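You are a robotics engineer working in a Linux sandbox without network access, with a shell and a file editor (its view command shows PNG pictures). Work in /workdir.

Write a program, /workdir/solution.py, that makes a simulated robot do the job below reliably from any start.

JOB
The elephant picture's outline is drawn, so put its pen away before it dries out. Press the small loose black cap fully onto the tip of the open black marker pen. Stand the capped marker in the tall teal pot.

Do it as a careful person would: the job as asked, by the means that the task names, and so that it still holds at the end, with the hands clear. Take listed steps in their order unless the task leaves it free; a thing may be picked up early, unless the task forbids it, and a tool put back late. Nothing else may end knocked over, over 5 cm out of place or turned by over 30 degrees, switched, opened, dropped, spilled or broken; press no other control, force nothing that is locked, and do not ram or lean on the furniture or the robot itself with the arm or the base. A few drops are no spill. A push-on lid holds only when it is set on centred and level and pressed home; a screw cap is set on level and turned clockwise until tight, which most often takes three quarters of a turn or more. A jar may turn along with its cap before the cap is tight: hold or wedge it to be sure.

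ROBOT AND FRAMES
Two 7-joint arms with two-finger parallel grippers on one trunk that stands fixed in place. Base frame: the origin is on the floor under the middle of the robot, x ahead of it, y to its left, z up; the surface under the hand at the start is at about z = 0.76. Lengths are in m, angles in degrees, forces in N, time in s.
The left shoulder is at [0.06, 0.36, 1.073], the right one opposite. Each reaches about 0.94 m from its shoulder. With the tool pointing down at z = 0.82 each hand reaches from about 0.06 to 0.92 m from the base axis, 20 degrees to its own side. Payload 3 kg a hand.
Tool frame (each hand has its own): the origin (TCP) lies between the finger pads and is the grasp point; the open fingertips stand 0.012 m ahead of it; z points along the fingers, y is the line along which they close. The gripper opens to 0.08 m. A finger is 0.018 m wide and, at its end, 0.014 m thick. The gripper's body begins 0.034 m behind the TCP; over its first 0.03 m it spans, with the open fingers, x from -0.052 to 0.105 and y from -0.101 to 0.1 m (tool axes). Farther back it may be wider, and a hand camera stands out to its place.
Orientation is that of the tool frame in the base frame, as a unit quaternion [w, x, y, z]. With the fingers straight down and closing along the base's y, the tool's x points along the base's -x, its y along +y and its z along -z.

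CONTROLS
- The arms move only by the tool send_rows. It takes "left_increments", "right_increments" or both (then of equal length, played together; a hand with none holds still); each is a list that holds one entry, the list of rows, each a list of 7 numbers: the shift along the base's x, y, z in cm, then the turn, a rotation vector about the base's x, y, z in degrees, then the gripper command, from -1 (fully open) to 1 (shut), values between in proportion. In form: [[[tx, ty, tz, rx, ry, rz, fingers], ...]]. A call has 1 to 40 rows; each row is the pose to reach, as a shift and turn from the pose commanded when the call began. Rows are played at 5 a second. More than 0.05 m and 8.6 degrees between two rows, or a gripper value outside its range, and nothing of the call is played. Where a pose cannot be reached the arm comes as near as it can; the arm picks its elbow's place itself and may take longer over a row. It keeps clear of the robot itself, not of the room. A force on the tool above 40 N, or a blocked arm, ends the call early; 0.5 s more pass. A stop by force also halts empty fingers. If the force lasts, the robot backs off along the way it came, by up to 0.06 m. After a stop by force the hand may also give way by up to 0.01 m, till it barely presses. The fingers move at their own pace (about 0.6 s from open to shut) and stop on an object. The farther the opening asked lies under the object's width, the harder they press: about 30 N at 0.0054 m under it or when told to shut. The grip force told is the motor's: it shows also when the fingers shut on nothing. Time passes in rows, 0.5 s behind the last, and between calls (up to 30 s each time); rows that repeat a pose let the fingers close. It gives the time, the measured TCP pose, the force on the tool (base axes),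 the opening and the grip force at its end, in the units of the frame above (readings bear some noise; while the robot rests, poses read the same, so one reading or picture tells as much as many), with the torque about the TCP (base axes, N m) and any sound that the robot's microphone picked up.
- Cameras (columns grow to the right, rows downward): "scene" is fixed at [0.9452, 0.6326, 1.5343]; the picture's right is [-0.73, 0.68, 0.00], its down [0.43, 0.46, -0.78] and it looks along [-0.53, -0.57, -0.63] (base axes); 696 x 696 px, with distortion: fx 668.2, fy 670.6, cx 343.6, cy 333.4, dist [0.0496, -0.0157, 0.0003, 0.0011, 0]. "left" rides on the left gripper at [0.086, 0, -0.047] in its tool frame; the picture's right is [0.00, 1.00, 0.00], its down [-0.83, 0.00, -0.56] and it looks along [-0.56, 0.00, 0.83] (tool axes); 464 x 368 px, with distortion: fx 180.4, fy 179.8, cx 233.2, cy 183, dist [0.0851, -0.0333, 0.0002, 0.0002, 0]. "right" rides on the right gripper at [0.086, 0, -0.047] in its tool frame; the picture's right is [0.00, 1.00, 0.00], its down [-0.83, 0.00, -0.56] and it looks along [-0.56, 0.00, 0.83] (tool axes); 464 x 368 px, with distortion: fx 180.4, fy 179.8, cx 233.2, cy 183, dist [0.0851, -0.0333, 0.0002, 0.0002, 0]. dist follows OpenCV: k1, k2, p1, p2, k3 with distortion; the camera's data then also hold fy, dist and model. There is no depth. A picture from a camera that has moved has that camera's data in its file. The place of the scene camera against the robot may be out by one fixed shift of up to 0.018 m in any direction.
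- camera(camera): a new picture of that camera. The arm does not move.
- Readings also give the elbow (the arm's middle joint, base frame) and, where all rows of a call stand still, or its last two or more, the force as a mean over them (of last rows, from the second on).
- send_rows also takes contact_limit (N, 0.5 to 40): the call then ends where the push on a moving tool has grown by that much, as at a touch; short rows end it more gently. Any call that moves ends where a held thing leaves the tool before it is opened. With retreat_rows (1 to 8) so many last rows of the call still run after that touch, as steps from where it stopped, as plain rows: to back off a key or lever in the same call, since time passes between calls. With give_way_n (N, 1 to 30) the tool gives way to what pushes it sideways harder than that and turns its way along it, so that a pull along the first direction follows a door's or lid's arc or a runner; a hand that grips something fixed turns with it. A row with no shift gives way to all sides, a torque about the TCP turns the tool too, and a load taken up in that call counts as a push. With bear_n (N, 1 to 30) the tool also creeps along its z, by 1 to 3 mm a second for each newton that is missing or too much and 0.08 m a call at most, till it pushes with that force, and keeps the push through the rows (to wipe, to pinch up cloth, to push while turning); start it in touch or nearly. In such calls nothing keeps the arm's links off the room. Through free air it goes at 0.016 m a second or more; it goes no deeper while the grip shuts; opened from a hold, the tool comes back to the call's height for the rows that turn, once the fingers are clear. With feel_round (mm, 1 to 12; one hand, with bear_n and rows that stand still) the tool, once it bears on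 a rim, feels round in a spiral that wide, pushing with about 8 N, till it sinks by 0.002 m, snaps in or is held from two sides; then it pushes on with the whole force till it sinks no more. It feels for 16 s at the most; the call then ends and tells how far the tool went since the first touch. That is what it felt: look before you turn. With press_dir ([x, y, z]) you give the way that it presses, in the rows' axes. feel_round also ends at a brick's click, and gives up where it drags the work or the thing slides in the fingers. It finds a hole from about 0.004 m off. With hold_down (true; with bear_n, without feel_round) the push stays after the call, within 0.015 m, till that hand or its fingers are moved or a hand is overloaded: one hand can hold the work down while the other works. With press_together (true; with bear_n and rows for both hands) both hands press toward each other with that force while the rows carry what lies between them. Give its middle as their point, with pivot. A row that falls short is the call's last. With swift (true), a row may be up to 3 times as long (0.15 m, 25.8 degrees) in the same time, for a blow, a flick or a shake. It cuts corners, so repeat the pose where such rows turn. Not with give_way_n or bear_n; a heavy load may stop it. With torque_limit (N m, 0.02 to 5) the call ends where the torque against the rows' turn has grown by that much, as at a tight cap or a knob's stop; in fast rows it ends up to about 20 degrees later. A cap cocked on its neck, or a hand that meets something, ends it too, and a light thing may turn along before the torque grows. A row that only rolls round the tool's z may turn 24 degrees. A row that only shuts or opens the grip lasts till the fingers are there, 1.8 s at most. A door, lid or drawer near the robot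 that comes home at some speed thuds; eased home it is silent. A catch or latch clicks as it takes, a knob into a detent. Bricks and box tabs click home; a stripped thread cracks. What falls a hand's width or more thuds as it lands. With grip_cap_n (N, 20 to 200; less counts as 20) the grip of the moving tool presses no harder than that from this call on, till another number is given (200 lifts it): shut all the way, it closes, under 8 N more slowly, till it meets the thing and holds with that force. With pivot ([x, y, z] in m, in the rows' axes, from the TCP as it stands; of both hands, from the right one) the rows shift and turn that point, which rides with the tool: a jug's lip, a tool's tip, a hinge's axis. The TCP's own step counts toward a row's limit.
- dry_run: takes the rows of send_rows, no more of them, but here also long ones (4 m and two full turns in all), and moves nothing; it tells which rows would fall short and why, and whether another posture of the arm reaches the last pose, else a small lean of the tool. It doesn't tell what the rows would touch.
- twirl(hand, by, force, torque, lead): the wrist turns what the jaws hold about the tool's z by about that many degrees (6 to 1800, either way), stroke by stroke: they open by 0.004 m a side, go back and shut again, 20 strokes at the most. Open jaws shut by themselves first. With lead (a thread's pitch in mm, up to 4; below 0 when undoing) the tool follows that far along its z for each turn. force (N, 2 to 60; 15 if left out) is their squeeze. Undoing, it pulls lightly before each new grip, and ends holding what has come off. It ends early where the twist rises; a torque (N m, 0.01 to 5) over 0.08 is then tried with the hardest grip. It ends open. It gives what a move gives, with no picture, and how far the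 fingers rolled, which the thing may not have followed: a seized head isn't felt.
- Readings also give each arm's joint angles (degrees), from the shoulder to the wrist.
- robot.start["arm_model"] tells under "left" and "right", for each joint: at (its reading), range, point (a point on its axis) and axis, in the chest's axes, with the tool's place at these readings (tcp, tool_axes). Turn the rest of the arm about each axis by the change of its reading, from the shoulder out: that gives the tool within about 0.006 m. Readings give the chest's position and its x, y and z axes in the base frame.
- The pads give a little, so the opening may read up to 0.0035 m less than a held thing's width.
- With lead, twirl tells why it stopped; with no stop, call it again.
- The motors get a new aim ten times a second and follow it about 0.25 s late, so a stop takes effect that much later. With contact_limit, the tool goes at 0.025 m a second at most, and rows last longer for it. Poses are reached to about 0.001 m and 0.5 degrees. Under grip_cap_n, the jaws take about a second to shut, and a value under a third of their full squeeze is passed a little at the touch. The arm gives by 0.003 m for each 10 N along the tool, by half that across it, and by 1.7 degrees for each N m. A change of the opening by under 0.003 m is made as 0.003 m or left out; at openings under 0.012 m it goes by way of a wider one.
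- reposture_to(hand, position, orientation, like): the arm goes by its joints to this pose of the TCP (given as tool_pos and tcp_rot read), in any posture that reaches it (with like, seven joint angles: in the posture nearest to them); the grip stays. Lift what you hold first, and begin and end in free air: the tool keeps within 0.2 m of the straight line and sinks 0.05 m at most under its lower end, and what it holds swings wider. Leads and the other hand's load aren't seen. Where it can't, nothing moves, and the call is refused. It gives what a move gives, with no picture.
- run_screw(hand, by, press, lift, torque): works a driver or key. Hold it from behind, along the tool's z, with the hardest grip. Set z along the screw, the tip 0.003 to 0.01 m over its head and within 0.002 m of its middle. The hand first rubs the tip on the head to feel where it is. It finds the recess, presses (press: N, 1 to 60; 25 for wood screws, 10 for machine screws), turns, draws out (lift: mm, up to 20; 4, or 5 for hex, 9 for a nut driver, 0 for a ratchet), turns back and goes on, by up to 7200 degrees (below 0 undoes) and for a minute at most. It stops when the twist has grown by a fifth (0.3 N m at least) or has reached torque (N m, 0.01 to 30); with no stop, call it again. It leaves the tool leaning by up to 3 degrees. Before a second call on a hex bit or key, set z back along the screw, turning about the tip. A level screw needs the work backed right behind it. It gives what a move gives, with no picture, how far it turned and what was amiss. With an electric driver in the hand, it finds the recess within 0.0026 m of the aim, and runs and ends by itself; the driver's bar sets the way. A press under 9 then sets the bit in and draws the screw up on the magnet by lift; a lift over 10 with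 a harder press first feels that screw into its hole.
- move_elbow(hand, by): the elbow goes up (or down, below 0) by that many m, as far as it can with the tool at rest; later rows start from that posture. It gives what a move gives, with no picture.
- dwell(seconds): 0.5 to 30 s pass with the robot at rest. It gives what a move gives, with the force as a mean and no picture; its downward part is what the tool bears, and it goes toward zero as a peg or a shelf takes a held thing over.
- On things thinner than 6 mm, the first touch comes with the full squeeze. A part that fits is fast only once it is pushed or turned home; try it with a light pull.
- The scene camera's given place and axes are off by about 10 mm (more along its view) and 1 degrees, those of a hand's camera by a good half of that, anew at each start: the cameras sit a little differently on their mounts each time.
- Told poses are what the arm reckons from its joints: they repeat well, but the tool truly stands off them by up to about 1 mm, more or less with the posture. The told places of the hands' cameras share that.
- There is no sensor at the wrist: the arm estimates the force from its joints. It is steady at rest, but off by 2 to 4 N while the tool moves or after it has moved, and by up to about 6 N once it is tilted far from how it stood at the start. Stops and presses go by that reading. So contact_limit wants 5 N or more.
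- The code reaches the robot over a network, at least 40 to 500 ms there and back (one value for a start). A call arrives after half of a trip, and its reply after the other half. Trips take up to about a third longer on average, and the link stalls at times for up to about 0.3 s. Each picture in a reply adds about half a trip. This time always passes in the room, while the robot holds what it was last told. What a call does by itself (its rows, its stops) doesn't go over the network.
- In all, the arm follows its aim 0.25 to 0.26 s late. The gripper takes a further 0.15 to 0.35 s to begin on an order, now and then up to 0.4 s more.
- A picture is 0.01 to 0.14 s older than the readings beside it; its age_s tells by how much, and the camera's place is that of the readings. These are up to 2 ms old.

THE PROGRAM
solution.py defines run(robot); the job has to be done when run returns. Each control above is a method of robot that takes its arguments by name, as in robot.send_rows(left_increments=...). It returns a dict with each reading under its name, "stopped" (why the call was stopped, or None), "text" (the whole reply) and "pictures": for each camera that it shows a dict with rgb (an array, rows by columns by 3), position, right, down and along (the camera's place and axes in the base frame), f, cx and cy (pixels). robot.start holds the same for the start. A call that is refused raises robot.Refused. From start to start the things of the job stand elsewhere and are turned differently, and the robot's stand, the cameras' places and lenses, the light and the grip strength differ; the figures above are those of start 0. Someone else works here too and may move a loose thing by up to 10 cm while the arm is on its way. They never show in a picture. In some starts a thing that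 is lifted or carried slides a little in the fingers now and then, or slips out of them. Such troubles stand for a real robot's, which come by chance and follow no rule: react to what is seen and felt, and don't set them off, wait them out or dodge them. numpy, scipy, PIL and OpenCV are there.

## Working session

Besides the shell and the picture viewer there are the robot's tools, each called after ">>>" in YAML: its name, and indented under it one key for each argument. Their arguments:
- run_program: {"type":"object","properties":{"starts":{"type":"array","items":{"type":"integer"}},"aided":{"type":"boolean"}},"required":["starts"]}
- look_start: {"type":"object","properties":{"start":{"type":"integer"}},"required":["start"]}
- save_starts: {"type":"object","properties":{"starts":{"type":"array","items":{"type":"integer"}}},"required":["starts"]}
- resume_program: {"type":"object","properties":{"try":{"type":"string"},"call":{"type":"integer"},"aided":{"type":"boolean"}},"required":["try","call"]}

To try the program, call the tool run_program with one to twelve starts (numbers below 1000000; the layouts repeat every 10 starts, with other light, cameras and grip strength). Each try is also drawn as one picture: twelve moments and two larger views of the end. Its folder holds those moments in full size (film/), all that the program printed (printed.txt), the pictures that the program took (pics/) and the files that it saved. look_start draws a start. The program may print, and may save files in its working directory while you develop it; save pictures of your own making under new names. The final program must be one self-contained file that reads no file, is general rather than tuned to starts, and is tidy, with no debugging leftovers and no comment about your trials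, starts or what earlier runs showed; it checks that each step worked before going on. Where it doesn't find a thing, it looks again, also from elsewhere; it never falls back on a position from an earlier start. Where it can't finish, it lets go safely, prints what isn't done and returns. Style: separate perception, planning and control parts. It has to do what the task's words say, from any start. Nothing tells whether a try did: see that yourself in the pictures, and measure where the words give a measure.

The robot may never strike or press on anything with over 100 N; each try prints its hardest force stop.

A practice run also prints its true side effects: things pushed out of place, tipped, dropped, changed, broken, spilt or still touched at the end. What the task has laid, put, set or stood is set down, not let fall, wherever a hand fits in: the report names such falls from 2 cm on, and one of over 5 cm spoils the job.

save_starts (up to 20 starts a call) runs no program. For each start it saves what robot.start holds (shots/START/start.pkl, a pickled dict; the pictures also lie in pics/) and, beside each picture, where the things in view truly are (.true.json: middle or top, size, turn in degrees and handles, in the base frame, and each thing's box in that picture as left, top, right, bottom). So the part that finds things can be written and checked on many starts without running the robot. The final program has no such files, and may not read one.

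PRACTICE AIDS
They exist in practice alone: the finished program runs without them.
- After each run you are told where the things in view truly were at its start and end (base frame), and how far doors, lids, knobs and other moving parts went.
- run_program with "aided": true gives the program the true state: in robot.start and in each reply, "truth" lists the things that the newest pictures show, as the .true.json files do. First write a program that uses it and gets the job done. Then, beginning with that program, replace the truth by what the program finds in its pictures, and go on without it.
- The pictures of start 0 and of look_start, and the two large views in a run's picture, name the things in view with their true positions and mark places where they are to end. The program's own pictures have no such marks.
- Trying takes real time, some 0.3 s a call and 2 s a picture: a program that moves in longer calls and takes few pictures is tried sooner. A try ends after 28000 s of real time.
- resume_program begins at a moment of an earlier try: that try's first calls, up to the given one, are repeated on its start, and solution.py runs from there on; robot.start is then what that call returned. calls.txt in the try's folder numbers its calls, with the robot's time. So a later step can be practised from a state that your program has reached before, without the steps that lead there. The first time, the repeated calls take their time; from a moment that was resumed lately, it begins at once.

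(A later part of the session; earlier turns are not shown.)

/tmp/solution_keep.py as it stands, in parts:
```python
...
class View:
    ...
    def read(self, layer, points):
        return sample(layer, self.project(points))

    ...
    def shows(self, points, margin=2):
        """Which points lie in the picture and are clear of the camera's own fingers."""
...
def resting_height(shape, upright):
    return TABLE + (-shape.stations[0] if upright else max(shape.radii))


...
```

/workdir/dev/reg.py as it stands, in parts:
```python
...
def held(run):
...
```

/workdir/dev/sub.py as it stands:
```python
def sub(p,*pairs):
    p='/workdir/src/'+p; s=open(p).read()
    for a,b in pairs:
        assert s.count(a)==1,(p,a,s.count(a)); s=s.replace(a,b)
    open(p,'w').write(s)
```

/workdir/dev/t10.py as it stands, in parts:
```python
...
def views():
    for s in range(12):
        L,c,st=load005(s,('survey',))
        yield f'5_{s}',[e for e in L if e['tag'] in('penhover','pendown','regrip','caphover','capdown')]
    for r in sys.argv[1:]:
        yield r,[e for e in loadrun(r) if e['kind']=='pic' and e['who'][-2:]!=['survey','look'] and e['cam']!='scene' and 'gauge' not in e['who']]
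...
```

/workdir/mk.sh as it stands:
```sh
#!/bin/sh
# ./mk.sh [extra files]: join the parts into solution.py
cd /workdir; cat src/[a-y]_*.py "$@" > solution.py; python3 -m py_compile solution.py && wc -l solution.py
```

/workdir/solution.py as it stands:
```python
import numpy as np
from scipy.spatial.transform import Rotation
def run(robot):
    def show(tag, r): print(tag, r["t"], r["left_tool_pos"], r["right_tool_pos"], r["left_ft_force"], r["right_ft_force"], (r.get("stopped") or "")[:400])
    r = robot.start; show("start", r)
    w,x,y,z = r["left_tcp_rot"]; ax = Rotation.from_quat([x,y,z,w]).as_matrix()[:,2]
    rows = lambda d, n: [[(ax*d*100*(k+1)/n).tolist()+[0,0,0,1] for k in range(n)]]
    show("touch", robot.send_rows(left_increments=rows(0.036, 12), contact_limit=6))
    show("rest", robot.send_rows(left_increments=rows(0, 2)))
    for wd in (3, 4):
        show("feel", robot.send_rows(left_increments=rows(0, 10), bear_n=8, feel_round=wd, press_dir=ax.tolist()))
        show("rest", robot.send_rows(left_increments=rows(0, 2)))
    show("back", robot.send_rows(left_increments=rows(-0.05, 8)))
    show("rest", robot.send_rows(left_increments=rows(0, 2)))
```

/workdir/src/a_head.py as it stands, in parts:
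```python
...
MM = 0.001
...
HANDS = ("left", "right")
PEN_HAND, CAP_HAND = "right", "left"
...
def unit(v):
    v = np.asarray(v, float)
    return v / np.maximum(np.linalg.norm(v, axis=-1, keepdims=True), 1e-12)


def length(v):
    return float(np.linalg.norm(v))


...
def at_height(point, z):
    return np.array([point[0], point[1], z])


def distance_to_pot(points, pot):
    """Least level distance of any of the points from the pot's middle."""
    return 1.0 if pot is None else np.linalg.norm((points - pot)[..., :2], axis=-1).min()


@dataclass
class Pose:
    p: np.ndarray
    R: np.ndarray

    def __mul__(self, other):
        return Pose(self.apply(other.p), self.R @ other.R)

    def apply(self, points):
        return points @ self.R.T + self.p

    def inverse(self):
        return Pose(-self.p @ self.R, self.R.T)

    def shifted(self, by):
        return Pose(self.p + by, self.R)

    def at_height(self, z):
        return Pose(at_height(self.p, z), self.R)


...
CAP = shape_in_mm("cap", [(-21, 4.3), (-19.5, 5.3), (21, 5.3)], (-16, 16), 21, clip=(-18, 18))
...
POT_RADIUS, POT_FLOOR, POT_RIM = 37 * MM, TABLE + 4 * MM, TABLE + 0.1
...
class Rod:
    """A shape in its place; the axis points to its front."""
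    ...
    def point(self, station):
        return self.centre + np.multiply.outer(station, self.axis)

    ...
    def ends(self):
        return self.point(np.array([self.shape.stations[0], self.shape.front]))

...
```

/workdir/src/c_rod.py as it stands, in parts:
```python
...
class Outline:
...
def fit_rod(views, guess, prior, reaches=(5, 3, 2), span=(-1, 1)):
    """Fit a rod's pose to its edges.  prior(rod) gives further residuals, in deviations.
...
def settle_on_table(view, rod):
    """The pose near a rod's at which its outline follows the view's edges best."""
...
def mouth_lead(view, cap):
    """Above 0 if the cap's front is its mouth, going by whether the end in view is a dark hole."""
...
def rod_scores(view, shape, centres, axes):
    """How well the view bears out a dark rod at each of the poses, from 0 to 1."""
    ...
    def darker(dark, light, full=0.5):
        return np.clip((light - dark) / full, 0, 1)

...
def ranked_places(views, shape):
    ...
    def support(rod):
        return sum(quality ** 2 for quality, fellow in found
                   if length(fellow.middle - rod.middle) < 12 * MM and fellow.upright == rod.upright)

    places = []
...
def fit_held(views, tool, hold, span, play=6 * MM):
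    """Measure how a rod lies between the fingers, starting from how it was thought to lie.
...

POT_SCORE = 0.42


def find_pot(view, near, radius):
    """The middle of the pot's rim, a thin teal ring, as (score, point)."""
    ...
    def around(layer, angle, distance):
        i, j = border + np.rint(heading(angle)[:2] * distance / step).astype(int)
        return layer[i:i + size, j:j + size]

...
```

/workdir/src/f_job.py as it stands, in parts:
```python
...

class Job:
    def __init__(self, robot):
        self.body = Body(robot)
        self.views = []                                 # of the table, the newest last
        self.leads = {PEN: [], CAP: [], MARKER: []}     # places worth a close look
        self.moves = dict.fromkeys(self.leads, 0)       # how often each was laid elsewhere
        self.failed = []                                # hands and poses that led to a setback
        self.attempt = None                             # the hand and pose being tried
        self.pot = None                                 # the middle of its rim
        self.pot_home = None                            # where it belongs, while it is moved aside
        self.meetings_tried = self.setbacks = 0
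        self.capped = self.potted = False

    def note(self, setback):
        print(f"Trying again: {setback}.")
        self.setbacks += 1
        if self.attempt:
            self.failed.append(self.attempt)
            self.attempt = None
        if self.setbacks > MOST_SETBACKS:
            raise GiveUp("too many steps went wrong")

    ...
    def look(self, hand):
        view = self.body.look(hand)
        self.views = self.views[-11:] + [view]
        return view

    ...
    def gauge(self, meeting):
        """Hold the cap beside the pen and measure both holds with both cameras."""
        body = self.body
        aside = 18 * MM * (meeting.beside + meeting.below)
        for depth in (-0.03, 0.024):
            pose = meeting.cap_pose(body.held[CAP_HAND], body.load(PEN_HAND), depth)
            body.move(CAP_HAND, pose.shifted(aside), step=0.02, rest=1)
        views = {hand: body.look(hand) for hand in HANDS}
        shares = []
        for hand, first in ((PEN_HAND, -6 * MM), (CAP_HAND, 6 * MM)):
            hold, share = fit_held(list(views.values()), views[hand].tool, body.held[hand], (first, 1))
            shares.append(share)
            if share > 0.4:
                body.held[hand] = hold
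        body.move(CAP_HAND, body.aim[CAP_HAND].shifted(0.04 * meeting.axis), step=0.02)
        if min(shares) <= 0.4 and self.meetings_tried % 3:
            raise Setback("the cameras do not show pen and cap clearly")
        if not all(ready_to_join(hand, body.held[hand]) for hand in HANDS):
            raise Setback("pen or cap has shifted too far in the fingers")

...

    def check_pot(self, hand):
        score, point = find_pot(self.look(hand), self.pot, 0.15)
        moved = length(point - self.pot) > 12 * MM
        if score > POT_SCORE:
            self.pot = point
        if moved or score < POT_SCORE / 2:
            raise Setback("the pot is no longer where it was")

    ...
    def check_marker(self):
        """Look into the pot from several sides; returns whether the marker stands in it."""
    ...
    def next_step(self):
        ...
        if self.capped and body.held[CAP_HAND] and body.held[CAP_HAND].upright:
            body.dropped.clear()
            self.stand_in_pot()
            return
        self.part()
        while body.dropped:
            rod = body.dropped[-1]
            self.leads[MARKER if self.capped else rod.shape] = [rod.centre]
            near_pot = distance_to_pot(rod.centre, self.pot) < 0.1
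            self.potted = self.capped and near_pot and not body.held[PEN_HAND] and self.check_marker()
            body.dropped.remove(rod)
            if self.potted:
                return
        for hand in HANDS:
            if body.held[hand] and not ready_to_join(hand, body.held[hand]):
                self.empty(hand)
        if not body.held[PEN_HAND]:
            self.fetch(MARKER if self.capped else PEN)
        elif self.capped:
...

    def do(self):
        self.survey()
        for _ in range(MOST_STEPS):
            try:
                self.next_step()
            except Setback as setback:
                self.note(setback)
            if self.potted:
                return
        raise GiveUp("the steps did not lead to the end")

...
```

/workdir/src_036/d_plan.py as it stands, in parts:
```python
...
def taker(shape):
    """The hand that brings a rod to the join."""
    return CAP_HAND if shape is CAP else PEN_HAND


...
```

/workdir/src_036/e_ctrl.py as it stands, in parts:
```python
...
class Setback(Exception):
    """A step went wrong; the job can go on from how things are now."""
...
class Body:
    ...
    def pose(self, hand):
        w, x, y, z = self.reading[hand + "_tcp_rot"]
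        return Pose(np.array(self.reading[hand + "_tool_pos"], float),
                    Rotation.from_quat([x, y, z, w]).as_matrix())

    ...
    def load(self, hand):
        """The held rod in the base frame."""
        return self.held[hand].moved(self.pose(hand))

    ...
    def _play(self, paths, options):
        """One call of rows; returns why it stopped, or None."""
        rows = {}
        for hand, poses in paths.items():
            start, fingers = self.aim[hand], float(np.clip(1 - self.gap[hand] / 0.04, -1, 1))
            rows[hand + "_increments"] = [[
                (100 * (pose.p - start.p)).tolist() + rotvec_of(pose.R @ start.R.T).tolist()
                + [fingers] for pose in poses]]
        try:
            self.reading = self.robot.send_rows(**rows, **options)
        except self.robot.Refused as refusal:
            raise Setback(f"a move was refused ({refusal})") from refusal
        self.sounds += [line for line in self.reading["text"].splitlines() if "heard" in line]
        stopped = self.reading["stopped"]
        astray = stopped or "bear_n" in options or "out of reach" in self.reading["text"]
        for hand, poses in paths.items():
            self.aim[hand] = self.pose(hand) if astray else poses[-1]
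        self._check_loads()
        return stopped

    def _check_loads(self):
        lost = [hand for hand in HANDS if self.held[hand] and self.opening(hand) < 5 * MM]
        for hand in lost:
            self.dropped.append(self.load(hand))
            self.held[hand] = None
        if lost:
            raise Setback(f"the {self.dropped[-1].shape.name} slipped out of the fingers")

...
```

>>> resume_program:
  try: "046_start913106"
  call: 86

```text
start 913106: the program ran to its end; ended at 170 s after 8 calls; force stops 0; side effects: black marker is still touched; black marker/cap is still touched; picture: runs/048_start913106/film.png
truly, at the start (base frame, m): marker pen middle [0.693, -0.13, 0.765], turned 75.0 degrees; brush pot middle [0.423, 0.087, 0.81], turned 177.0 degrees; stick-on mirror middle [0.609, 0.074, 0.762], turned -90.0 degrees; stick-on mirror middle [0.582, 0.068, 0.762], turned -90.0 degrees; backing card middle [0.6, 0.05, 0.76], turned -78.0 degrees; marker cap middle [0.52, -0.089, 0.781], turned -90.0 degrees; blank board middle [0.63, 0.31, 0.762], turned -97.0 degrees; stick-on mirror middle [0.618, 0.031, 0.762], turned -90.0 degrees; stick-on mirror middle [0.591, 0.025, 0.762], turned -90.0 degrees; flat paintbrush middle [0.618, -0.354, 0.767], turned 45.0 degrees
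truly, at the end (base frame, m): marker pen middle [0.62, -0.204, 0.905], turned 14.0 degrees; brush pot middle [0.423, 0.087, 0.81], turned 177.0 degrees; marker cap middle [0.592, -0.141, 0.982], turned -138.0 degrees; elephant picture middle [0.681, -0.271, 0.762], turned -107.0 degrees; paint jar middle [0.707, -0.177, 0.779], turned -118.0 degrees; paint jar lid middle [0.722, -0.227, 0.77], turned -90.0 degrees; flat paintbrush middle [0.618, -0.354, 0.767], turned 45.0 degrees; paint jar lid middle [0.829, -0.236, 0.795], turned -104.0 degrees; paint jar middle [0.829, -0.236, 0.779], turned -104.0 degrees; paint jar lid middle [0.838, -0.298, 0.795], turned -67.0 degrees; paint jar lid middle [0.847, -0.174, 0.795], turned -91.0 degrees; paint jar middle [0.838, -0.298, 0.779], turned -67.0 degrees; paint jar middle [0.847, -0.174, 0.779], turned -91.0 degrees; paint jar lid middle [0.838, -0.112, 0.795], turned -78.0 degrees; tape roll middle [0.58, -0.437, 0.763], turned 96.0 degrees; pencil middle [0.684, -0.442, 0.763], turned -14.0 degrees
start 152.0 [0.59, -0.1393, 0.9839] [0.627, -0.2169, 0.8986] [1.1, 1.1, -0.8] [2.0, 3.3, -0.8] 
touch 154.0 [0.5928, -0.1462, 0.9759] [0.6273, -0.2174, 0.8983] [-1.7, 2.3, 0.3] [1.2, 2.8, -1.7] stopped in row 6 (left hand): the force on the tool changed by as much as was asked; the commanded pose now lies on the row's line, as far along as the tool got
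rest 155.2 [0.5929, -0.1462, 0.9758] [0.6273, -0.2174, 0.8982] [-2.3, 1.7, -0.8] [1.8, 3.3, -0.9] 
feel 159.0 [0.5979, -0.1527, 0.9667] [0.6278, -0.2198, 0.8961] [1.8, 2.8, 0.2] [-0.2, 3.3, -1.5] stopped in row 10 (left hand): it sank and bears again, or is held from two sides; the commanded pose is now the measured one
rest 160.3 [0.598, -0.1526, 0.9667] [0.6278, -0.2198, 0.8962] [1.3, 2.3, -0.3] [0.0, 3.8, -0.8] 
feel 164.9 [0.6041, -0.1639, 0.9545] [0.6288, -0.2229, 0.8947] [-0.9, 1.6, 0.8] [1.2, 2.4, -0.1] stopped in row 10 (left hand): it sank and bears again, or is held from two sides; the commanded pose is now the measured one
rest 166.1 [0.6041, -0.1638, 0.9545] [0.6288, -0.2228, 0.8948] [-0.8, 1.1, 1.0] [1.0, 2.9, -0.3] 
back 168.6 [0.5907, -0.1339, 0.9914] [0.6289, -0.2228, 0.8947] [-0.4, 1.2, -1.8] [0.5, 3.2, 0.3] 
rest 169.8 [0.5906, -0.1341, 0.9915] [0.6288, -0.2228, 0.8948] [-0.6, 1.2, -1.6] [0.5, 3.4, 0.4]
```

```bash
cd /workdir/dev && python3 - <<'E'
from sub import sub
sub('e_ctrl.py',('''        astray = stopped or "bear_n" in options or "out of reach" in self.reading["text"]
        for hand, poses in paths.items():
            self.aim[hand] = self.pose(hand) if astray else poses[-1]
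''','''        self.aim.update({hand: poses[-1] for hand, poses in paths.items()})
        if stopped or "bear_n" in options or "out of reach" in self.reading["text"]:
            self.aim = {hand: self.pose(hand) for hand in HANDS}
'''))
E
cd .. && ./mk.sh src/z_dev.py src/z_fault.py
```

```text
1976 solution.py
```

>>> run_program:
  starts: [910051,910054,909052,907053,907056,907058]

```text
start 910051: the program ran to its end; ended at 221 s after 138 calls; force stops 0; side effects: none; picture: runs/049_start910051/film.png
truly, at the start (base frame, m): marker pen middle [0.743, -0.13, 0.765], turned 75.0 degrees; brush pot middle [0.516, 0.341, 0.81], turned 19.0 degrees; marker cap middle [0.57, -0.089, 0.781], turned -90.0 degrees; flat paintbrush middle [0.668, -0.354, 0.767], turned 45.0 degrees; paint jar middle [0.757, -0.177, 0.779], turned -118.0 degrees; elephant picture middle [0.731, -0.271, 0.762], turned -107.0 degrees; paint jar lid middle [0.772, -0.227, 0.77], turned -90.0 degrees; tape roll middle [0.63, -0.437, 0.763], turned 96.0 degrees; paint jar lid middle [0.879, -0.236, 0.795], turned -104.0 degrees; blank board middle [0.68, 0.31, 0.762], turned -97.0 degrees; pencil middle [0.734, -0.442, 0.763], turned -14.0 degrees; paint jar lid middle [0.888, -0.298, 0.795], turned -67.0 degrees; marker cap middle [0.642, 0.434, 0.766], turned 85.0 degrees; paint jar lid middle [0.897, -0.174, 0.795], turned -91.0 degrees; stick-on mirror middle [0.641, 0.025, 0.762], turned -90.0 degrees; paint jar middle [0.879, -0.236, 0.779], turned -104.0 degrees
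truly, at the end (base frame, m): marker pen middle [0.53, 0.328, 0.83], turned 124.0 degrees; brush pot middle [0.516, 0.341, 0.81], turned 19.0 degrees; marker cap middle [0.54, 0.318, 0.881], turned -19.0 degrees; marker cap middle [0.632, 0.46, 0.766], turned 92.0 degrees; tape roll middle [0.63, -0.437, 0.763], turned 96.0 degrees; marker cap middle [0.642, 0.434, 0.766], turned 85.0 degrees; flat paintbrush middle [0.668, -0.354, 0.767], turned 45.0 degrees; eraser middle [0.62, -0.55, 0.766], turned -65.0 degrees; red marker pen middle [0.685, 0.462, 0.766], turned 92.0 degrees; blue marker pen middle [0.695, 0.43, 0.766], turned 85.0 degrees; blank board middle [0.68, 0.31, 0.762], turned -97.0 degrees; pencil middle [0.734, -0.442, 0.763], turned -14.0 degrees; mixing cup middle [0.75, -0.495, 0.776], turned -90.0 degrees; elephant picture middle [0.731, -0.271, 0.762], turned -107.0 degrees; paint jar lid middle [0.772, -0.227, 0.77], turned -90.0 degrees; rinsing glass middle [0.85, -0.505, 0.803], turned -90.0 degrees
Done: the capped marker stands in the teal pot.

start 910054: the program ran to its end; ended at 266 s after 133 calls; force stops 0; side effects: none; picture: runs/049_start910054/film.png
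truly, at the start (base frame, m): marker pen middle [0.693, -0.18, 0.765], turned 75.0 degrees; brush pot middle [0.318, 0.023, 0.81], turned 59.0 degrees; marker cap middle [0.52, -0.139, 0.781], turned -90.0 degrees; flat paintbrush middle [0.618, -0.404, 0.767], turned 45.0 degrees; stick-on mirror middle [0.609, 0.024, 0.762], turned -90.0 degrees; elephant picture middle [0.681, -0.321, 0.762], turned -107.0 degrees; stick-on mirror middle [0.582, 0.018, 0.762], turned -90.0 degrees; backing card middle [0.6, 0.0, 0.76], turned -78.0 degrees; stick-on mirror middle [0.618, -0.019, 0.762], turned -90.0 degrees; tape roll middle [0.58, -0.487, 0.763], turned 96.0 degrees; paint jar middle [0.707, -0.227, 0.779], turned -118.0 degrees; stick-on mirror middle [0.591, -0.025, 0.762], turned -90.0 degrees; flower picture middle [0.775, 0.045, 0.762], turned -84.0 degrees; paint jar lid middle [0.722, -0.277, 0.77], turned -90.0 degrees; blank board middle [0.63, 0.26, 0.762], turned -97.0 degrees; pencil middle [0.684, -0.492, 0.763], turned -14.0 degrees
truly, at the end (base frame, m): marker pen middle [0.316, 0.004, 0.83], turned 73.0 degrees; brush pot middle [0.318, 0.023, 0.81], turned 59.0 degrees; marker cap middle [0.582, 0.41, 0.766], turned 92.0 degrees; marker cap middle [0.592, 0.384, 0.766], turned 85.0 degrees; flat paintbrush middle [0.618, -0.404, 0.767], turned 45.0 degrees; tape roll middle [0.58, -0.487, 0.763], turned 96.0 degrees; red marker pen middle [0.635, 0.412, 0.766], turned 92.0 degrees; blue marker pen middle [0.645, 0.38, 0.766], turned 85.0 degrees; pencil middle [0.684, -0.492, 0.763], turned -14.0 degrees; eraser middle [0.57, -0.6, 0.766], turned -65.0 degrees; elephant picture middle [0.681, -0.321, 0.762], turned -107.0 degrees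; blank board middle [0.63, 0.26, 0.762], turned -97.0 degrees; mixing cup middle [0.7, -0.545, 0.776], turned -90.0 degrees; paint jar lid middle [0.722, -0.277, 0.77], turned -90.0 degrees; paint jar middle [0.707, -0.227, 0.779], turned -118.0 degrees; rinsing glass middle [0.8, -0.555, 0.803], turned -90.0 degrees
Done: the capped marker stands in the teal pot.

start 909052: the program ran to its end; ended at 137 s after 91 calls; force stops 0; side effects: none; picture: runs/049_start909052/film.png
truly, at the start (base frame, m): marker pen middle [0.793, -0.079, 0.765], turned 75.0 degrees; brush pot middle [0.527, 0.212, 0.81], turned -18.0 degrees; marker cap middle [0.62, -0.039, 0.781], turned -90.0 degrees; stick-on mirror middle [0.682, 0.119, 0.762], turned -90.0 degrees; flat paintbrush middle [0.718, -0.303, 0.767], turned 45.0 degrees; stick-on mirror middle [0.709, 0.124, 0.762], turned -90.0 degrees; backing card middle [0.7, 0.1, 0.76], turned -78.0 degrees; stick-on mirror middle [0.691, 0.076, 0.762], turned -90.0 degrees; stick-on mirror middle [0.718, 0.081, 0.762], turned -90.0 degrees; tape roll middle [0.68, -0.387, 0.763], turned 96.0 degrees; elephant picture middle [0.781, -0.221, 0.762], turned -107.0 degrees; paint jar middle [0.808, -0.127, 0.779], turned -118.0 degrees; blank board middle [0.73, 0.36, 0.762], turned -97.0 degrees
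truly, at the end (base frame, m): marker pen middle [0.491, -0.11, 0.766], turned 133.0 degrees; brush pot middle [0.527, 0.212, 0.81], turned -18.0 degrees; tape roll middle [0.68, -0.387, 0.763], turned 96.0 degrees; eraser middle [0.67, -0.5, 0.766], turned -65.0 degrees; flat paintbrush middle [0.718, -0.303, 0.767], turned 45.0 degrees; pencil middle [0.784, -0.392, 0.763], turned -14.0 degrees; mixing cup middle [0.8, -0.445, 0.776], turned -90.0 degrees; elephant picture middle [0.781, -0.221, 0.762], turned -107.0 degrees; stick-on mirror middle [0.682, 0.119, 0.762], turned -90.0 degrees; dryer switch middle [0.826, -0.635, 0.81], slid to -0.0 (shut 0.0, open 0.016); marker cap middle [0.529, -0.074, 0.766], turned -47.0 degrees; stick-on mirror middle [0.709, 0.124, 0.762], turned -90.0 degrees; colouring pencil middle [0.721, -0.723, 0.763], turned -2.0 degrees; rinsing glass middle [0.9, -0.455, 0.803], turned -90.0 degrees; craft dryer middle [0.819, -0.632, 0.783], turned 160.0 degrees; backing card middle [0.7, 0.1, 0.76], turned -78.0 degrees
truly, parts that move: dryer switch slides from 0 (shut) to 16 (open) mm: -0 at the start, -0 to -0 on the way, -0 at the end
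Not done: the marker is not in the pot, because test.

start 907053: the program ran to its end; ended at 193 s after 125 calls; force stops 0; side effects: none; picture: runs/049_start907053/film.png
truly, at the start (base frame, m): marker pen middle [0.743, -0.13, 0.765], turned 75.0 degrees; brush pot middle [0.514, 0.216, 0.81], turned -124.0 degrees; marker cap middle [0.57, -0.089, 0.781], turned -90.0 degrees; flat paintbrush middle [0.668, -0.354, 0.767], turned 45.0 degrees; paint jar middle [0.757, -0.177, 0.779], turned -118.0 degrees; elephant picture middle [0.731, -0.271, 0.762], turned -107.0 degrees; blank board middle [0.68, 0.31, 0.762], turned -97.0 degrees; stick-on mirror middle [0.641, 0.025, 0.762], turned -90.0 degrees; paint jar lid middle [0.772, -0.227, 0.77], turned -90.0 degrees; stick-on mirror middle [0.668, 0.031, 0.762], turned -90.0 degrees; tape roll middle [0.63, -0.437, 0.763], turned 96.0 degrees; backing card middle [0.65, 0.05, 0.76], turned -78.0 degrees; stick-on mirror middle [0.659, 0.074, 0.762], turned -90.0 degrees; stick-on mirror middle [0.632, 0.068, 0.762], turned -90.0 degrees; marker cap middle [0.642, 0.434, 0.766], turned 85.0 degrees; blue marker pen middle [0.695, 0.43, 0.766], turned 85.0 degrees
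truly, at the end (base frame, m): marker pen middle [0.524, 0.201, 0.83], turned 107.0 degrees; brush pot middle [0.514, 0.216, 0.81], turned -124.0 degrees; marker cap middle [0.531, 0.188, 0.88], turned -35.0 degrees; marker cap middle [0.632, 0.46, 0.766], turned 92.0 degrees; tape roll middle [0.63, -0.437, 0.763], turned 96.0 degrees; marker cap middle [0.642, 0.434, 0.766], turned 85.0 degrees; flat paintbrush middle [0.668, -0.354, 0.767], turned 45.0 degrees; eraser middle [0.62, -0.55, 0.766], turned -65.0 degrees; blue marker pen middle [0.695, 0.43, 0.766], turned 85.0 degrees; blank board middle [0.68, 0.31, 0.762], turned -97.0 degrees; pencil middle [0.734, -0.442, 0.763], turned -14.0 degrees; mixing cup middle [0.75, -0.495, 0.776], turned -90.0 degrees; elephant picture middle [0.731, -0.271, 0.762], turned -107.0 degrees; paint jar lid middle [0.772, -0.227, 0.77], turned -90.0 degrees; rinsing glass middle [0.85, -0.505, 0.803], turned -90.0 degrees; paint jar middle [0.757, -0.177, 0.779], turned -118.0 degrees
Trying again: the pen is no longer where it was.
Trying again: the cap is no longer where it was.
Trying again: the pot is no longer where it was.
Done: the capped marker stands in the teal pot.

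start 907056: the program ran to its end; ended at 180 s after 118 calls; force stops 0; side effects: none; picture: runs/049_start907056/film.png
truly, at the start (base frame, m): marker pen middle [0.693, -0.13, 0.765], turned 75.0 degrees; brush pot middle [0.423, 0.087, 0.81], turned 177.0 degrees; marker cap middle [0.52, -0.089, 0.781], turned -90.0 degrees; flat paintbrush middle [0.618, -0.354, 0.767], turned 45.0 degrees; elephant picture middle [0.681, -0.271, 0.762], turned -107.0 degrees; paint jar middle [0.707, -0.177, 0.779], turned -118.0 degrees; stick-on mirror middle [0.609, 0.074, 0.762], turned -90.0 degrees; stick-on mirror middle [0.582, 0.068, 0.762], turned -90.0 degrees; paint jar lid middle [0.722, -0.227, 0.77], turned -90.0 degrees; backing card middle [0.6, 0.05, 0.76], turned -78.0 degrees; blank board middle [0.63, 0.31, 0.762], turned -97.0 degrees; stick-on mirror middle [0.618, 0.031, 0.762], turned -90.0 degrees; stick-on mirror middle [0.591, 0.025, 0.762], turned -90.0 degrees; tape roll middle [0.58, -0.437, 0.763], turned 96.0 degrees
truly, at the end (base frame, m): marker pen middle [0.427, 0.069, 0.83], turned 85.0 degrees; brush pot middle [0.423, 0.087, 0.81], turned 177.0 degrees; marker cap middle [0.592, 0.434, 0.766], turned 85.0 degrees; marker cap middle [0.582, 0.46, 0.766], turned 92.0 degrees; tape roll middle [0.58, -0.437, 0.763], turned 96.0 degrees; flat paintbrush middle [0.618, -0.354, 0.767], turned 45.0 degrees; red marker pen middle [0.635, 0.462, 0.766], turned 92.0 degrees; blue marker pen middle [0.645, 0.43, 0.766], turned 85.0 degrees; eraser middle [0.57, -0.55, 0.766], turned -65.0 degrees; blank board middle [0.63, 0.31, 0.762], turned -97.0 degrees; pencil middle [0.684, -0.442, 0.763], turned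 -14.0 degrees; mixing cup middle [0.7, -0.495, 0.776], turned -90.0 degrees; elephant picture middle [0.681, -0.271, 0.762], turned -107.0 degrees; rinsing glass middle [0.8, -0.505, 0.803], turned -90.0 degrees; paint jar lid middle [0.722, -0.227, 0.77], turned -90.0 degrees; paint jar middle [0.707, -0.177, 0.779], turned -118.0 degrees
truly, parts that move: dryer switch slides from 0 (shut) to 16 (open) mm: -0 at the start, -0 to -0 on the way, -0 at the end
Trying again: the pen is no longer where it was.
Trying again: the cap is no longer where it was.
Trying again: the pot is no longer where it was.
Done: the capped marker stands in the teal pot.

start 907058: the program ran to its end; ended at 198 s after 123 calls; force stops 0; side effects: none; picture: runs/049_start907058/film.png
truly, at the start (base frame, m): marker pen middle [0.693, -0.179, 0.765], turned 75.0 degrees; brush pot middle [0.406, 0.256, 0.81], turned 4.0 degrees; flat paintbrush middle [0.618, -0.403, 0.767], turned 45.0 degrees; marker cap middle [0.52, -0.139, 0.781], turned -90.0 degrees; elephant picture middle [0.681, -0.321, 0.762], turned -107.0 degrees; tape roll middle [0.58, -0.487, 0.763], turned 96.0 degrees; paint jar middle [0.708, -0.227, 0.779], turned -118.0 degrees; paint jar lid middle [0.722, -0.277, 0.77], turned -90.0 degrees; blank board middle [0.63, 0.26, 0.762], turned -97.0 degrees; pencil middle [0.684, -0.492, 0.763], turned -14.0 degrees; paint jar lid middle [0.829, -0.286, 0.795], turned -104.0 degrees; blue marker pen middle [0.645, 0.38, 0.766], turned 85.0 degrees; marker cap middle [0.592, 0.384, 0.766], turned 85.0 degrees; mixing cup middle [0.7, -0.545, 0.776], turned -90.0 degrees; paint jar lid middle [0.838, -0.348, 0.795], turned -67.0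 degrees; eraser middle [0.57, -0.6, 0.766], turned -65.0 degrees
truly, at the end (base frame, m): marker pen middle [0.416, 0.241, 0.83], turned 103.0 degrees; brush pot middle [0.406, 0.256, 0.81], turned 4.0 degrees; marker cap middle [0.424, 0.229, 0.881], turned -33.0 degrees; marker cap middle [0.582, 0.41, 0.766], turned 92.0 degrees; marker cap middle [0.592, 0.384, 0.766], turned 85.0 degrees; tape roll middle [0.58, -0.487, 0.763], turned 96.0 degrees; flat paintbrush middle [0.618, -0.403, 0.767], turned 45.0 degrees; red marker pen middle [0.635, 0.412, 0.766], turned 92.0 degrees; blue marker pen middle [0.645, 0.38, 0.766], turned 85.0 degrees; pencil middle [0.684, -0.492, 0.763], turned -14.0 degrees; eraser middle [0.57, -0.6, 0.766], turned -65.0 degrees; elephant picture middle [0.681, -0.321, 0.762], turned -107.0 degrees; blank board middle [0.63, 0.26, 0.762], turned -97.0 degrees; mixing cup middle [0.7, -0.545, 0.776], turned -90.0 degrees; paint jar lid middle [0.722, -0.277, 0.77], turned -90.0 degrees; paint jar middle [0.708, -0.227, 0.779], turned -118.0 degrees
Trying again: the pen is no longer where it was.
Trying again: the cap is no longer where it was.
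Trying again: the pot is no longer where it was.
Done: the capped marker stands in the teal pot.
```

```bash
cd /workdir && grep -c hand_over runs/049*/dev.txt; for d in runs/020* runs/036* runs/043* ; do if grep -q "slipped" $d/dev.txt; then echo "== $d"; grep -E -A6 "NOTE.*slipped|FAULT" $d/dev.txt | grep -E "FAULT|NOTE|> inspect|< inspect" | cut -c1-110; fi; done; ls runs/046_start913100 runs/046_start913100/film; grep -rl "not set down" runs | head
```

```text
runs/049_start907053/dev.txt:0
runs/049_start907056/dev.txt:0
runs/049_start907058/dev.txt:0
runs/049_start909052/dev.txt:0
runs/049_start910051/dev.txt:1
runs/049_start910054/dev.txt:1
== runs/020_start123
   NOTE the cap slipped out of the fingers
[93.8] > inspect cap [569.1 -89.3 871.8]
[103.0] < inspect cap [ 560.1 -116.1  764.3] ax [40.3 40.8  0. ]
== runs/020_start124
   NOTE the cap slipped out of the fingers
[81.7] > inspect cap [ 520.2 -139.   854.3]
[90.5] < inspect cap [ 520.2 -139.2  780.6] ax [  0.2   0.  -57.3]
   NOTE the cap slipped out of the fingers
[103.1] > inspect cap [ 520.2 -139.   870.1]
[111.5] < inspect cap [ 536.6 -155.8  765.4] ax [ 23.3 -52.3  -0.1]
   NOTE the cap slipped out of the fingers
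[129.8] > inspect cap [ 589.3 -126.3  872. ]
[138.8] < inspect cap [ 530.5 -171.6  765.7] ax [ 39.3 -41.7  -0. ]
== runs/020_start127
   NOTE the cap slipped out of the fingers
[92.1] > inspect cap [559.7  -3.2 987.8]
[103.9] < inspect cap [615.7 -98.7 767. ] ax [49.3 29.2 -0.1]
== runs/036_start233
   NOTE the cap slipped out of the fingers
[84.6] > inspect cap [570.  -89.  856.3]
[93.7] < inspect cap [568.6 -89.7 779.2] ax [ -0.1  -0.2 -57.3]
== runs/036_start237
   NOTE the cap slipped out of the fingers
[85.4] > inspect cap [619.3 -39.8 849.8]
[95.0] < inspect cap [618.9 -42.1 780.5] ax [  0.1  -0.1 -57.3]
== runs/036_start239
   NOTE the cap slipped out of the fingers
[111.6] > inspect cap [ 620.8 -139.7  857.7]
[123.9] < inspect cap [ 619.2 -142.4  779.7] ax [  0.2  -0.2 -57.3]
   NOTE the cap slipped out of the fingers
[144.2] > inspect cap [ 619.1 -142.1  871.8]
[156.8] < inspect cap [ 620.8 -144.6  779.2] ax [  0.1  -0.2 -57.3]
== runs/043_start902041
   FAULT cap@meet
   NOTE the cap slipped out of the fingers
[93.0] > inspect cap [ 529.1    1.1 1045.1]
[105.1] < inspect cap [447.1  61.8 764.3] ax [-47.7  31.8   0.1]
== runs/043_start902046
   FAULT cap@meet
   NOTE the cap slipped out of the fingers
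[98.8] > inspect cap [ 549.  -109.  1045.1]
[111.2] < inspect cap [638.8 -54.7 766.5] ax [ 31.5 -47.8  -0.1]
== runs/043_start905043
   FAULT marker@carry
   NOTE the capped marker slipped out of the fingers
[152.9] > inspect capped marker [ 603.1 -162.9  960.3]
[162.1] < inspect capped marker [ 546.6 -179.9  764.3] ax [-56.2 -11.    0.1]
== runs/043_start905048
   FAULT marker@carry
   NOTE the capped marker slipped out of the fingers
[126.5] > inspect capped marker [582.2 -50.9 960.8]
[132.9] < inspect capped marker [ 549.3 -115.9  765.3] ax [-17.8 -54.5  -0.1]
== runs/043_start912042
   NOTE the cap slipped out of the fingers
[89.5] > inspect cap [616.  -41.  915.2]
[98.9] < inspect cap [618.  -39.4 781. ] ax [  0.   -0.2 -57.3]
   FAULT beside pot
   NOTE the capped marker slipped out of the fingers
== runs/043_start912047
   FAULT beside pot
   NOTE the capped marker slipped out of the fingers
   NOTE the capped marker slipped out of the fingers
[177.9] > inspect capped marker [585.1 344.7 912.9]
[183.4] < inspect capped marker [585.3 324.5 764.8] ax [57.3 -1.3 -0.1]
runs/046_start913100:
calls.txt
dev.txt
film
film.png
log.pkl
pics
printed.txt
solution.py

runs/046_start913100/film:
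00_0s.png
01_23s.png
02_41s.png
03_60s.png
04_78s.png
05_98s.png
06_122s.png
07_149s.png
08_178s.png
09_212s.png
10_249s.png
11_289s.png
```

```bash
cd /workdir && ./mk.sh && awk 'length>100 {print FILENAME": "FNR": "length}' src/[a-f]_*.py | wc -l; awk 'length>100 {print FILENAME":"FNR": "$0}' src/[a-f]_*.py; python3 -m pyflakes solution.py 2>&1 | head; python3 - <<'E'
import ast,re
src=open('/workdir/solution.py').read(); t=ast.parse(src)
names=set()
for n in ast.walk(t):
    if isinstance(n,(ast.FunctionDef,ast.ClassDef)): names.add(n.name)
    if isinstance(n,ast.Name) and isinstance(n.ctx,ast.Store): names.add(n.id)
    if isinstance(n,ast.Attribute) and isinstance(n.ctx,ast.Store): names.add(n.attr)
    if isinstance(n,ast.alias): names.add(n.asname or n.name)
print([n for n in names if len(re.findall(r'\b'+re.escape(n)+r'\b',src))<2])
# locals that are stored but never read, unused arguments, shadowed globals
G={n.name for n in t.body if isinstance(n,(ast.FunctionDef,ast.ClassDef))}
for f in ast.walk(t):
    if isinstance(f,ast.FunctionDef):
        st={n.id for n in ast.walk(f) if isinstance(n,ast.Name) and isinstance(n.ctx,ast.Store)}|{a.arg for a in f.args.args}
        ld={n.id for n in ast.walk(f) if isinstance(n,ast.Name) and isinstance(n.ctx,ast.Load)}
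        if st-ld-{'_','self'}: print('unused',f.name,st-ld-{'_','self'})
        if st&G: print('shadow',f.name,st&G)
print([f.name for f in ast.walk(t) if isinstance(f,(ast.FunctionDef,ast.ClassDef)) and not ast.get_docstring(f) and f.end_lineno-f.lineno>5])
E
```

```text
1832 solution.py
21
src/a_head.py:58:     return np.stack([np.cos(az) * np.cos(el), np.sin(az) * np.cos(el), np.sin(el) + 0 * az], axis=-1)
src/c_rod.py:20:         parts.append((centre + stations[:, None] * axis + radii * outward, outward, axis + 0 * outward))
src/c_rod.py:86:         rod = Rod(guess.shape, guess.centre + x[:3] * MM, unit(guess.axis + tilts @ np.radians(x[3:5])))
src/c_rod.py:222:         ends.append(np.where(view.shows(point), darker(tone, view.read(view.log_light, point)), 0.6))
src/c_rod.py:253:     past = (max(shape.radii) * slant + pixel + np.array([2, 4, 6]) * MM) / np.sqrt(1.01 - slant ** 2)
src/c_rod.py:298:         scores = np.concatenate([[]] + [rod_scores(view, shape, centres[i:i + 8000], axes[i:i + 8000])
src/c_rod.py:337:                    if length(fellow.middle - rod.middle) < 12 * MM and fellow.upright == rod.upright)
src/c_rod.py:446:         inner = inner + shown * np.clip((rim - around(teal, angle, 0.75 * POT_RADIUS)) / 0.12, -1, 1)
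src/d_plan.py:91:     """Where a hand waits, well aside from any busy points; with a load, low and not over the pot."""
src/d_plan.py:237:     return Pose(centre - axes @ hold.centre, axes), Rod(shape, rod.centre, unit(at_height(slope, 0)))
src/d_plan.py:275:                                         for point in (place, (pot + place) / 2)]) for place in places])
src/d_plan.py:316:     """Meetings for these holds, best first: within easy reach, the pot neither below nor in view."""
src/e_ctrl.py:84:             stopped = self._play({h: poses[first:first + 40] for h, poses in paths.items()}, options)
src/e_ctrl.py:96:             raise Setback(f"the {hand} hand did not get where it should ({stopped or 'out of reach'})")
src/f_job.py:81:         """Look closely at a place, from several sides if need be; returns the rod there, or None."""
src/f_job.py:153:         seen, (share,) = fit_rod([view], rod if rod.upright else settle_on_table(view, rod), on_table)
src/f_job.py:171:         if rod.shape is CAP and not rod.upright and mouth_lead(body.look(hand), body.load(hand)) < -0.4:
src/f_job.py:233:             hold, share = fit_held(list(views.values()), views[hand].tool, body.held[hand], (first, 1))
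src/f_job.py:345:         """Take the marker's barrel with the pen's hand and lever the cap off the pad it clings to."""
src/f_job.py:503:             self.potted = self.capped and near_pot and not body.held[PEN_HAND] and self.check_marker()
src/f_job.py:560:         left = "the marker is not in the pot" if job.capped else "the marker is not capped or put away"
python3.13: No module named pyflakes
['__mul__']
shadow image_normals {'outward'}
shadow outline_points {'outward'}
shadow edge_scores {'outward'}
shadow likeness {'overhang'}
shadow ready_to_join {'overhang'}
shadow __mul__ {'other'}
shadow __init__ {'outward'}
shadow _points {'outward'}
['Pose', 'Job', 'run', '__init__', '_pad_outline', '__init__', 'cost', '__init__', '_check_loads', '__init__', 'note', 'check_pot', 'do']
```

```bash
cd /workdir && cp -r src src_049 && sed -i -E 's/\boutward\(/from_shoulder(/g; s/\boverhang\(/dangle(/g; s/\bother\(/other_hand(/g' src/[a-f]_*.py src/z_fault.py src/z_collect.py src/z_resume.py src/z_mouth.py && cd dev && python3 - <<'E'
from sub import sub
sub('a_head.py',
('''    return np.stack([np.cos(az) * np.cos(el), np.sin(az) * np.cos(el), np.sin(el) + 0 * az], axis=-1)
''','''    level = np.cos(el)
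    return np.stack([np.cos(az) * level, np.sin(az) * level, np.sin(el) + 0 * az], axis=-1)
'''),
('''class Pose:
    p: np''','''class Pose:
    """A position and axes."""
    p: np'''))
sub('c_rod.py',
('''        parts.append((centre + stations[:, None] * axis + radii * outward, outward, axis + 0 * outward))
''','''        flank = centre + stations[:, None] * axis + radii * outward
        parts.append((flank, outward, axis + 0 * outward))
'''),
('''        rod = Rod(guess.shape, guess.centre + x[:3] * MM, unit(guess.axis + tilts @ np.radians(x[3:5])))
''','''        axis = unit(guess.axis + tilts @ np.radians(x[3:5]))
        rod = Rod(guess.shape, guess.centre + x[:3] * MM, axis)
'''),
('''        ends.append(np.where(view.shows(point), darker(tone, view.read(view.log_light, point)), 0.6))
''','''        step = darker(tone, view.read(view.log_light, point))
        ends.append(np.where(view.shows(point), step, 0.6))
'''),
('''    past = (max(shape.radii) * slant + pixel + np.array([2, 4, 6]) * MM) / np.sqrt(1.01 - slant ** 2)
''','''    past = max(shape.radii) * slant + pixel + np.array([2, 4, 6]) * MM
    past /= np.sqrt(1.01 - slant ** 2)
'''),
('''        scores = np.concatenate([[]] + [rod_scores(view, shape, centres[i:i + 8000], axes[i:i + 8000])
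                                        for i in range(0, len(centres), 8000)])
''','''        batches = [slice(first, first + 8000) for first in range(0, len(centres), 8000)]
        scores = np.concatenate([[]] + [rod_scores(view, shape, centres[batch], axes[batch])
                                        for batch in batches])
'''),
('''        return sum(quality ** 2 for quality, fellow in found
                   if length(fellow.middle - rod.middle) < 12 * MM and fellow.upright == rod.upright)
''','''        return sum(quality ** 2 for quality, twin in found
                   if length(twin.middle - rod.middle) < 12 * MM and twin.upright == rod.upright)
'''),
('''        inner = inner + shown * np.clip((rim - around(teal, angle, 0.75 * POT_RADIUS)) / 0.12, -1, 1)
        outer = outer + shown * np.clip((rim - around(teal, angle, 1.3 * POT_RADIUS)) / 0.25, 0, 1)
''','''        inside, outside = (around(teal, angle, share * POT_RADIUS) for share in (0.75, 1.3))
        inner = inner + shown * np.clip((rim - inside) / 0.12, -1, 1)
        outer = outer + shown * np.clip((rim - outside) / 0.25, 0, 1)
'''),
('''POT_SCORE = 0.42


def find_pot''','''POT_SCORE = 0.42        # from this score on, a ring is taken for the pot


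def find_pot'''))
sub('d_plan.py',
('''"""Where a hand waits, well aside from any busy points; with a load, low and not over the pot."""''',
 '''"""Where a hand waits, well aside from any busy points; with a load, low and off the pot."""'''),
('''    return Pose(centre - axes @ hold.centre, axes), Rod(shape, rod.centre, unit(at_height(slope, 0)))
''','''    fallen = Rod(shape, rod.centre, unit(at_height(slope, 0)))
    return Pose(centre - axes @ hold.centre, axes), fallen
'''),
('''                                        for point in (place, (pot + place) / 2)]) for place in places])
''','''                                        for point in (place, (pot + place) / 2)])
                        for place in places])
'''),
('''"""Meetings for these holds, best first: within easy reach, the pot neither below nor in view."""''',
 '''"""Meetings for these holds, best first: in easy reach, the pot neither below nor in view."""'''),
('''def from_shoulder(hand, point):
''','''def from_shoulder(hand, point):
    """The level direction from the hand's shoulder to a point."""
'''))
sub('e_ctrl.py',
('''            stopped = self._play({h: poses[first:first + 40] for h, poses in paths.items()}, options)
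''','''            piece = {hand: poses[first:first + 40] for hand, poses in paths.items()}
            stopped = self._play(piece, options)
'''),
('''            raise Setback(f"the {hand} hand did not get where it should ({stopped or 'out of reach'})")
''','''            raise Setback(f"the {hand} hand fell short ({stopped or 'out of reach'})")
'''),
('''    def _check_loads(self):
''','''    def _check_loads(self):
        """Fingers that have shut all the way have lost what they held."""
'''))
sub('f_job.py',
('''"""Look closely at a place, from several sides if need be; returns the rod there, or None."""''',
 '''"""Look closely at a place, from several sides if need be; returns the rod or None."""'''),
('''        seen, (share,) = fit_rod([view], rod if rod.upright else settle_on_table(view, rod), on_table)
''','''        guess = rod if rod.upright else settle_on_table(view, rod)
        seen, (share,) = fit_rod([view], guess, on_table)
'''),
('''        if rod.shape is CAP and not rod.upright and mouth_lead(body.look(hand), body.load(hand)) < -0.4:
''','''        lay_cap = rod.shape is CAP and not rod.upright
        if lay_cap and mouth_lead(body.look(hand), body.load(hand)) < -0.4:
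'''.replace('lay_cap','lying_cap')),
('''        views = {hand: body.look(hand) for hand in HANDS}
        shares = []
        for hand, first in ((PEN_HAND, -6 * MM), (CAP_HAND, 6 * MM)):
            hold, share = fit_held(list(views.values()), views[hand].tool, body.held[hand], (first, 1))
''','''        views, shares = [body.look(hand) for hand in (PEN_HAND, CAP_HAND)], []
        for hand, view, first in zip((PEN_HAND, CAP_HAND), views, (-6 * MM, 6 * MM)):
            hold, share = fit_held(views, view.tool, body.held[hand], (first, 1))
'''),
('''        views = {hand: body.look(hand) for hand in HANDS}
        hold, share = fit_held(list(views.values()), views[PEN_HAND].tool, body.held[PEN_HAND],
                               (-6 * MM, 1))
''','''        views = [body.look(hand) for hand in (PEN_HAND, CAP_HAND)]
        hold, share = fit_held(views, views[0].tool, body.held[PEN_HAND], (-6 * MM, 1))
'''),
('''"""Take the marker's barrel with the pen's hand and lever the cap off the pad it clings to."""''',
 '''"""Take the barrel with the pen's hand and lever the cap off the pad it clings to."""'''),
('''            near_pot = distance_to_pot(rod.centre, self.pot) < 0.1
            self.potted = self.capped and near_pot and not body.held[PEN_HAND] and self.check_marker()
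''','''            at_pot = distance_to_pot(rod.centre, self.pot) < 0.1 and not body.held[PEN_HAND]
            self.potted = self.capped and at_pot and self.check_marker()
'''),
('''        left = "the marker is not in the pot" if job.capped else "the marker is not capped or put away"
        print(f"Not done: {left}, because {trouble}.")
''','''        state = "capped but not in the pot" if job.capped else "neither capped nor in the pot"
        print(f"Not done: the marker is {state}, because {trouble}.")
'''),
('''class Job:
''','''class Job:
    """The steps of the job, and what has been found out on the way."""

'''),
('''    def note(self, setback):
''','''    def note(self, setback):
        """Keep a setback in mind, so that the next attempt differs."""
'''),
('''    def check_pot(self, hand):
''','''    def check_pot(self, hand):
        """Make sure that the pot still stands where it was seen."""
'''),
('''    def do(self):
''','''    def do(self):
        """Take step after step until the marker is seen in the pot."""
'''))
E
cd .. && ./mk.sh && awk 'length>100 {print FILENAME":"FNR": "$0}' src/[a-f]_*.py
```

```text
1850 solution.py
src/d_plan.py:231:     rod = Rod(shape, at_height(spot, resting_height(shape, False)), -from_shoulder(taker(shape), spot))
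```

```bash
cd /workdir/dev && python3 - <<'E'
from sub import sub
sub('d_plan.py',
('''    rod = Rod(shape, at_height(spot, resting_height(shape, False)), -from_shoulder(taker(shape), spot))
''','''    rod = Rod(shape, at_height(spot, resting_height(shape, False)),
              -from_shoulder(taker(shape), spot))
'''))
E
cd .. && ./mk.sh && grep -nE "open\(|pickle|truth|import os|DEBUG|start [0-9]" solution.py; md5sum solution.py
```

```text
1851 solution.py
6e721cb839d0eef3fa6ab094978f7e2c  solution.py
```

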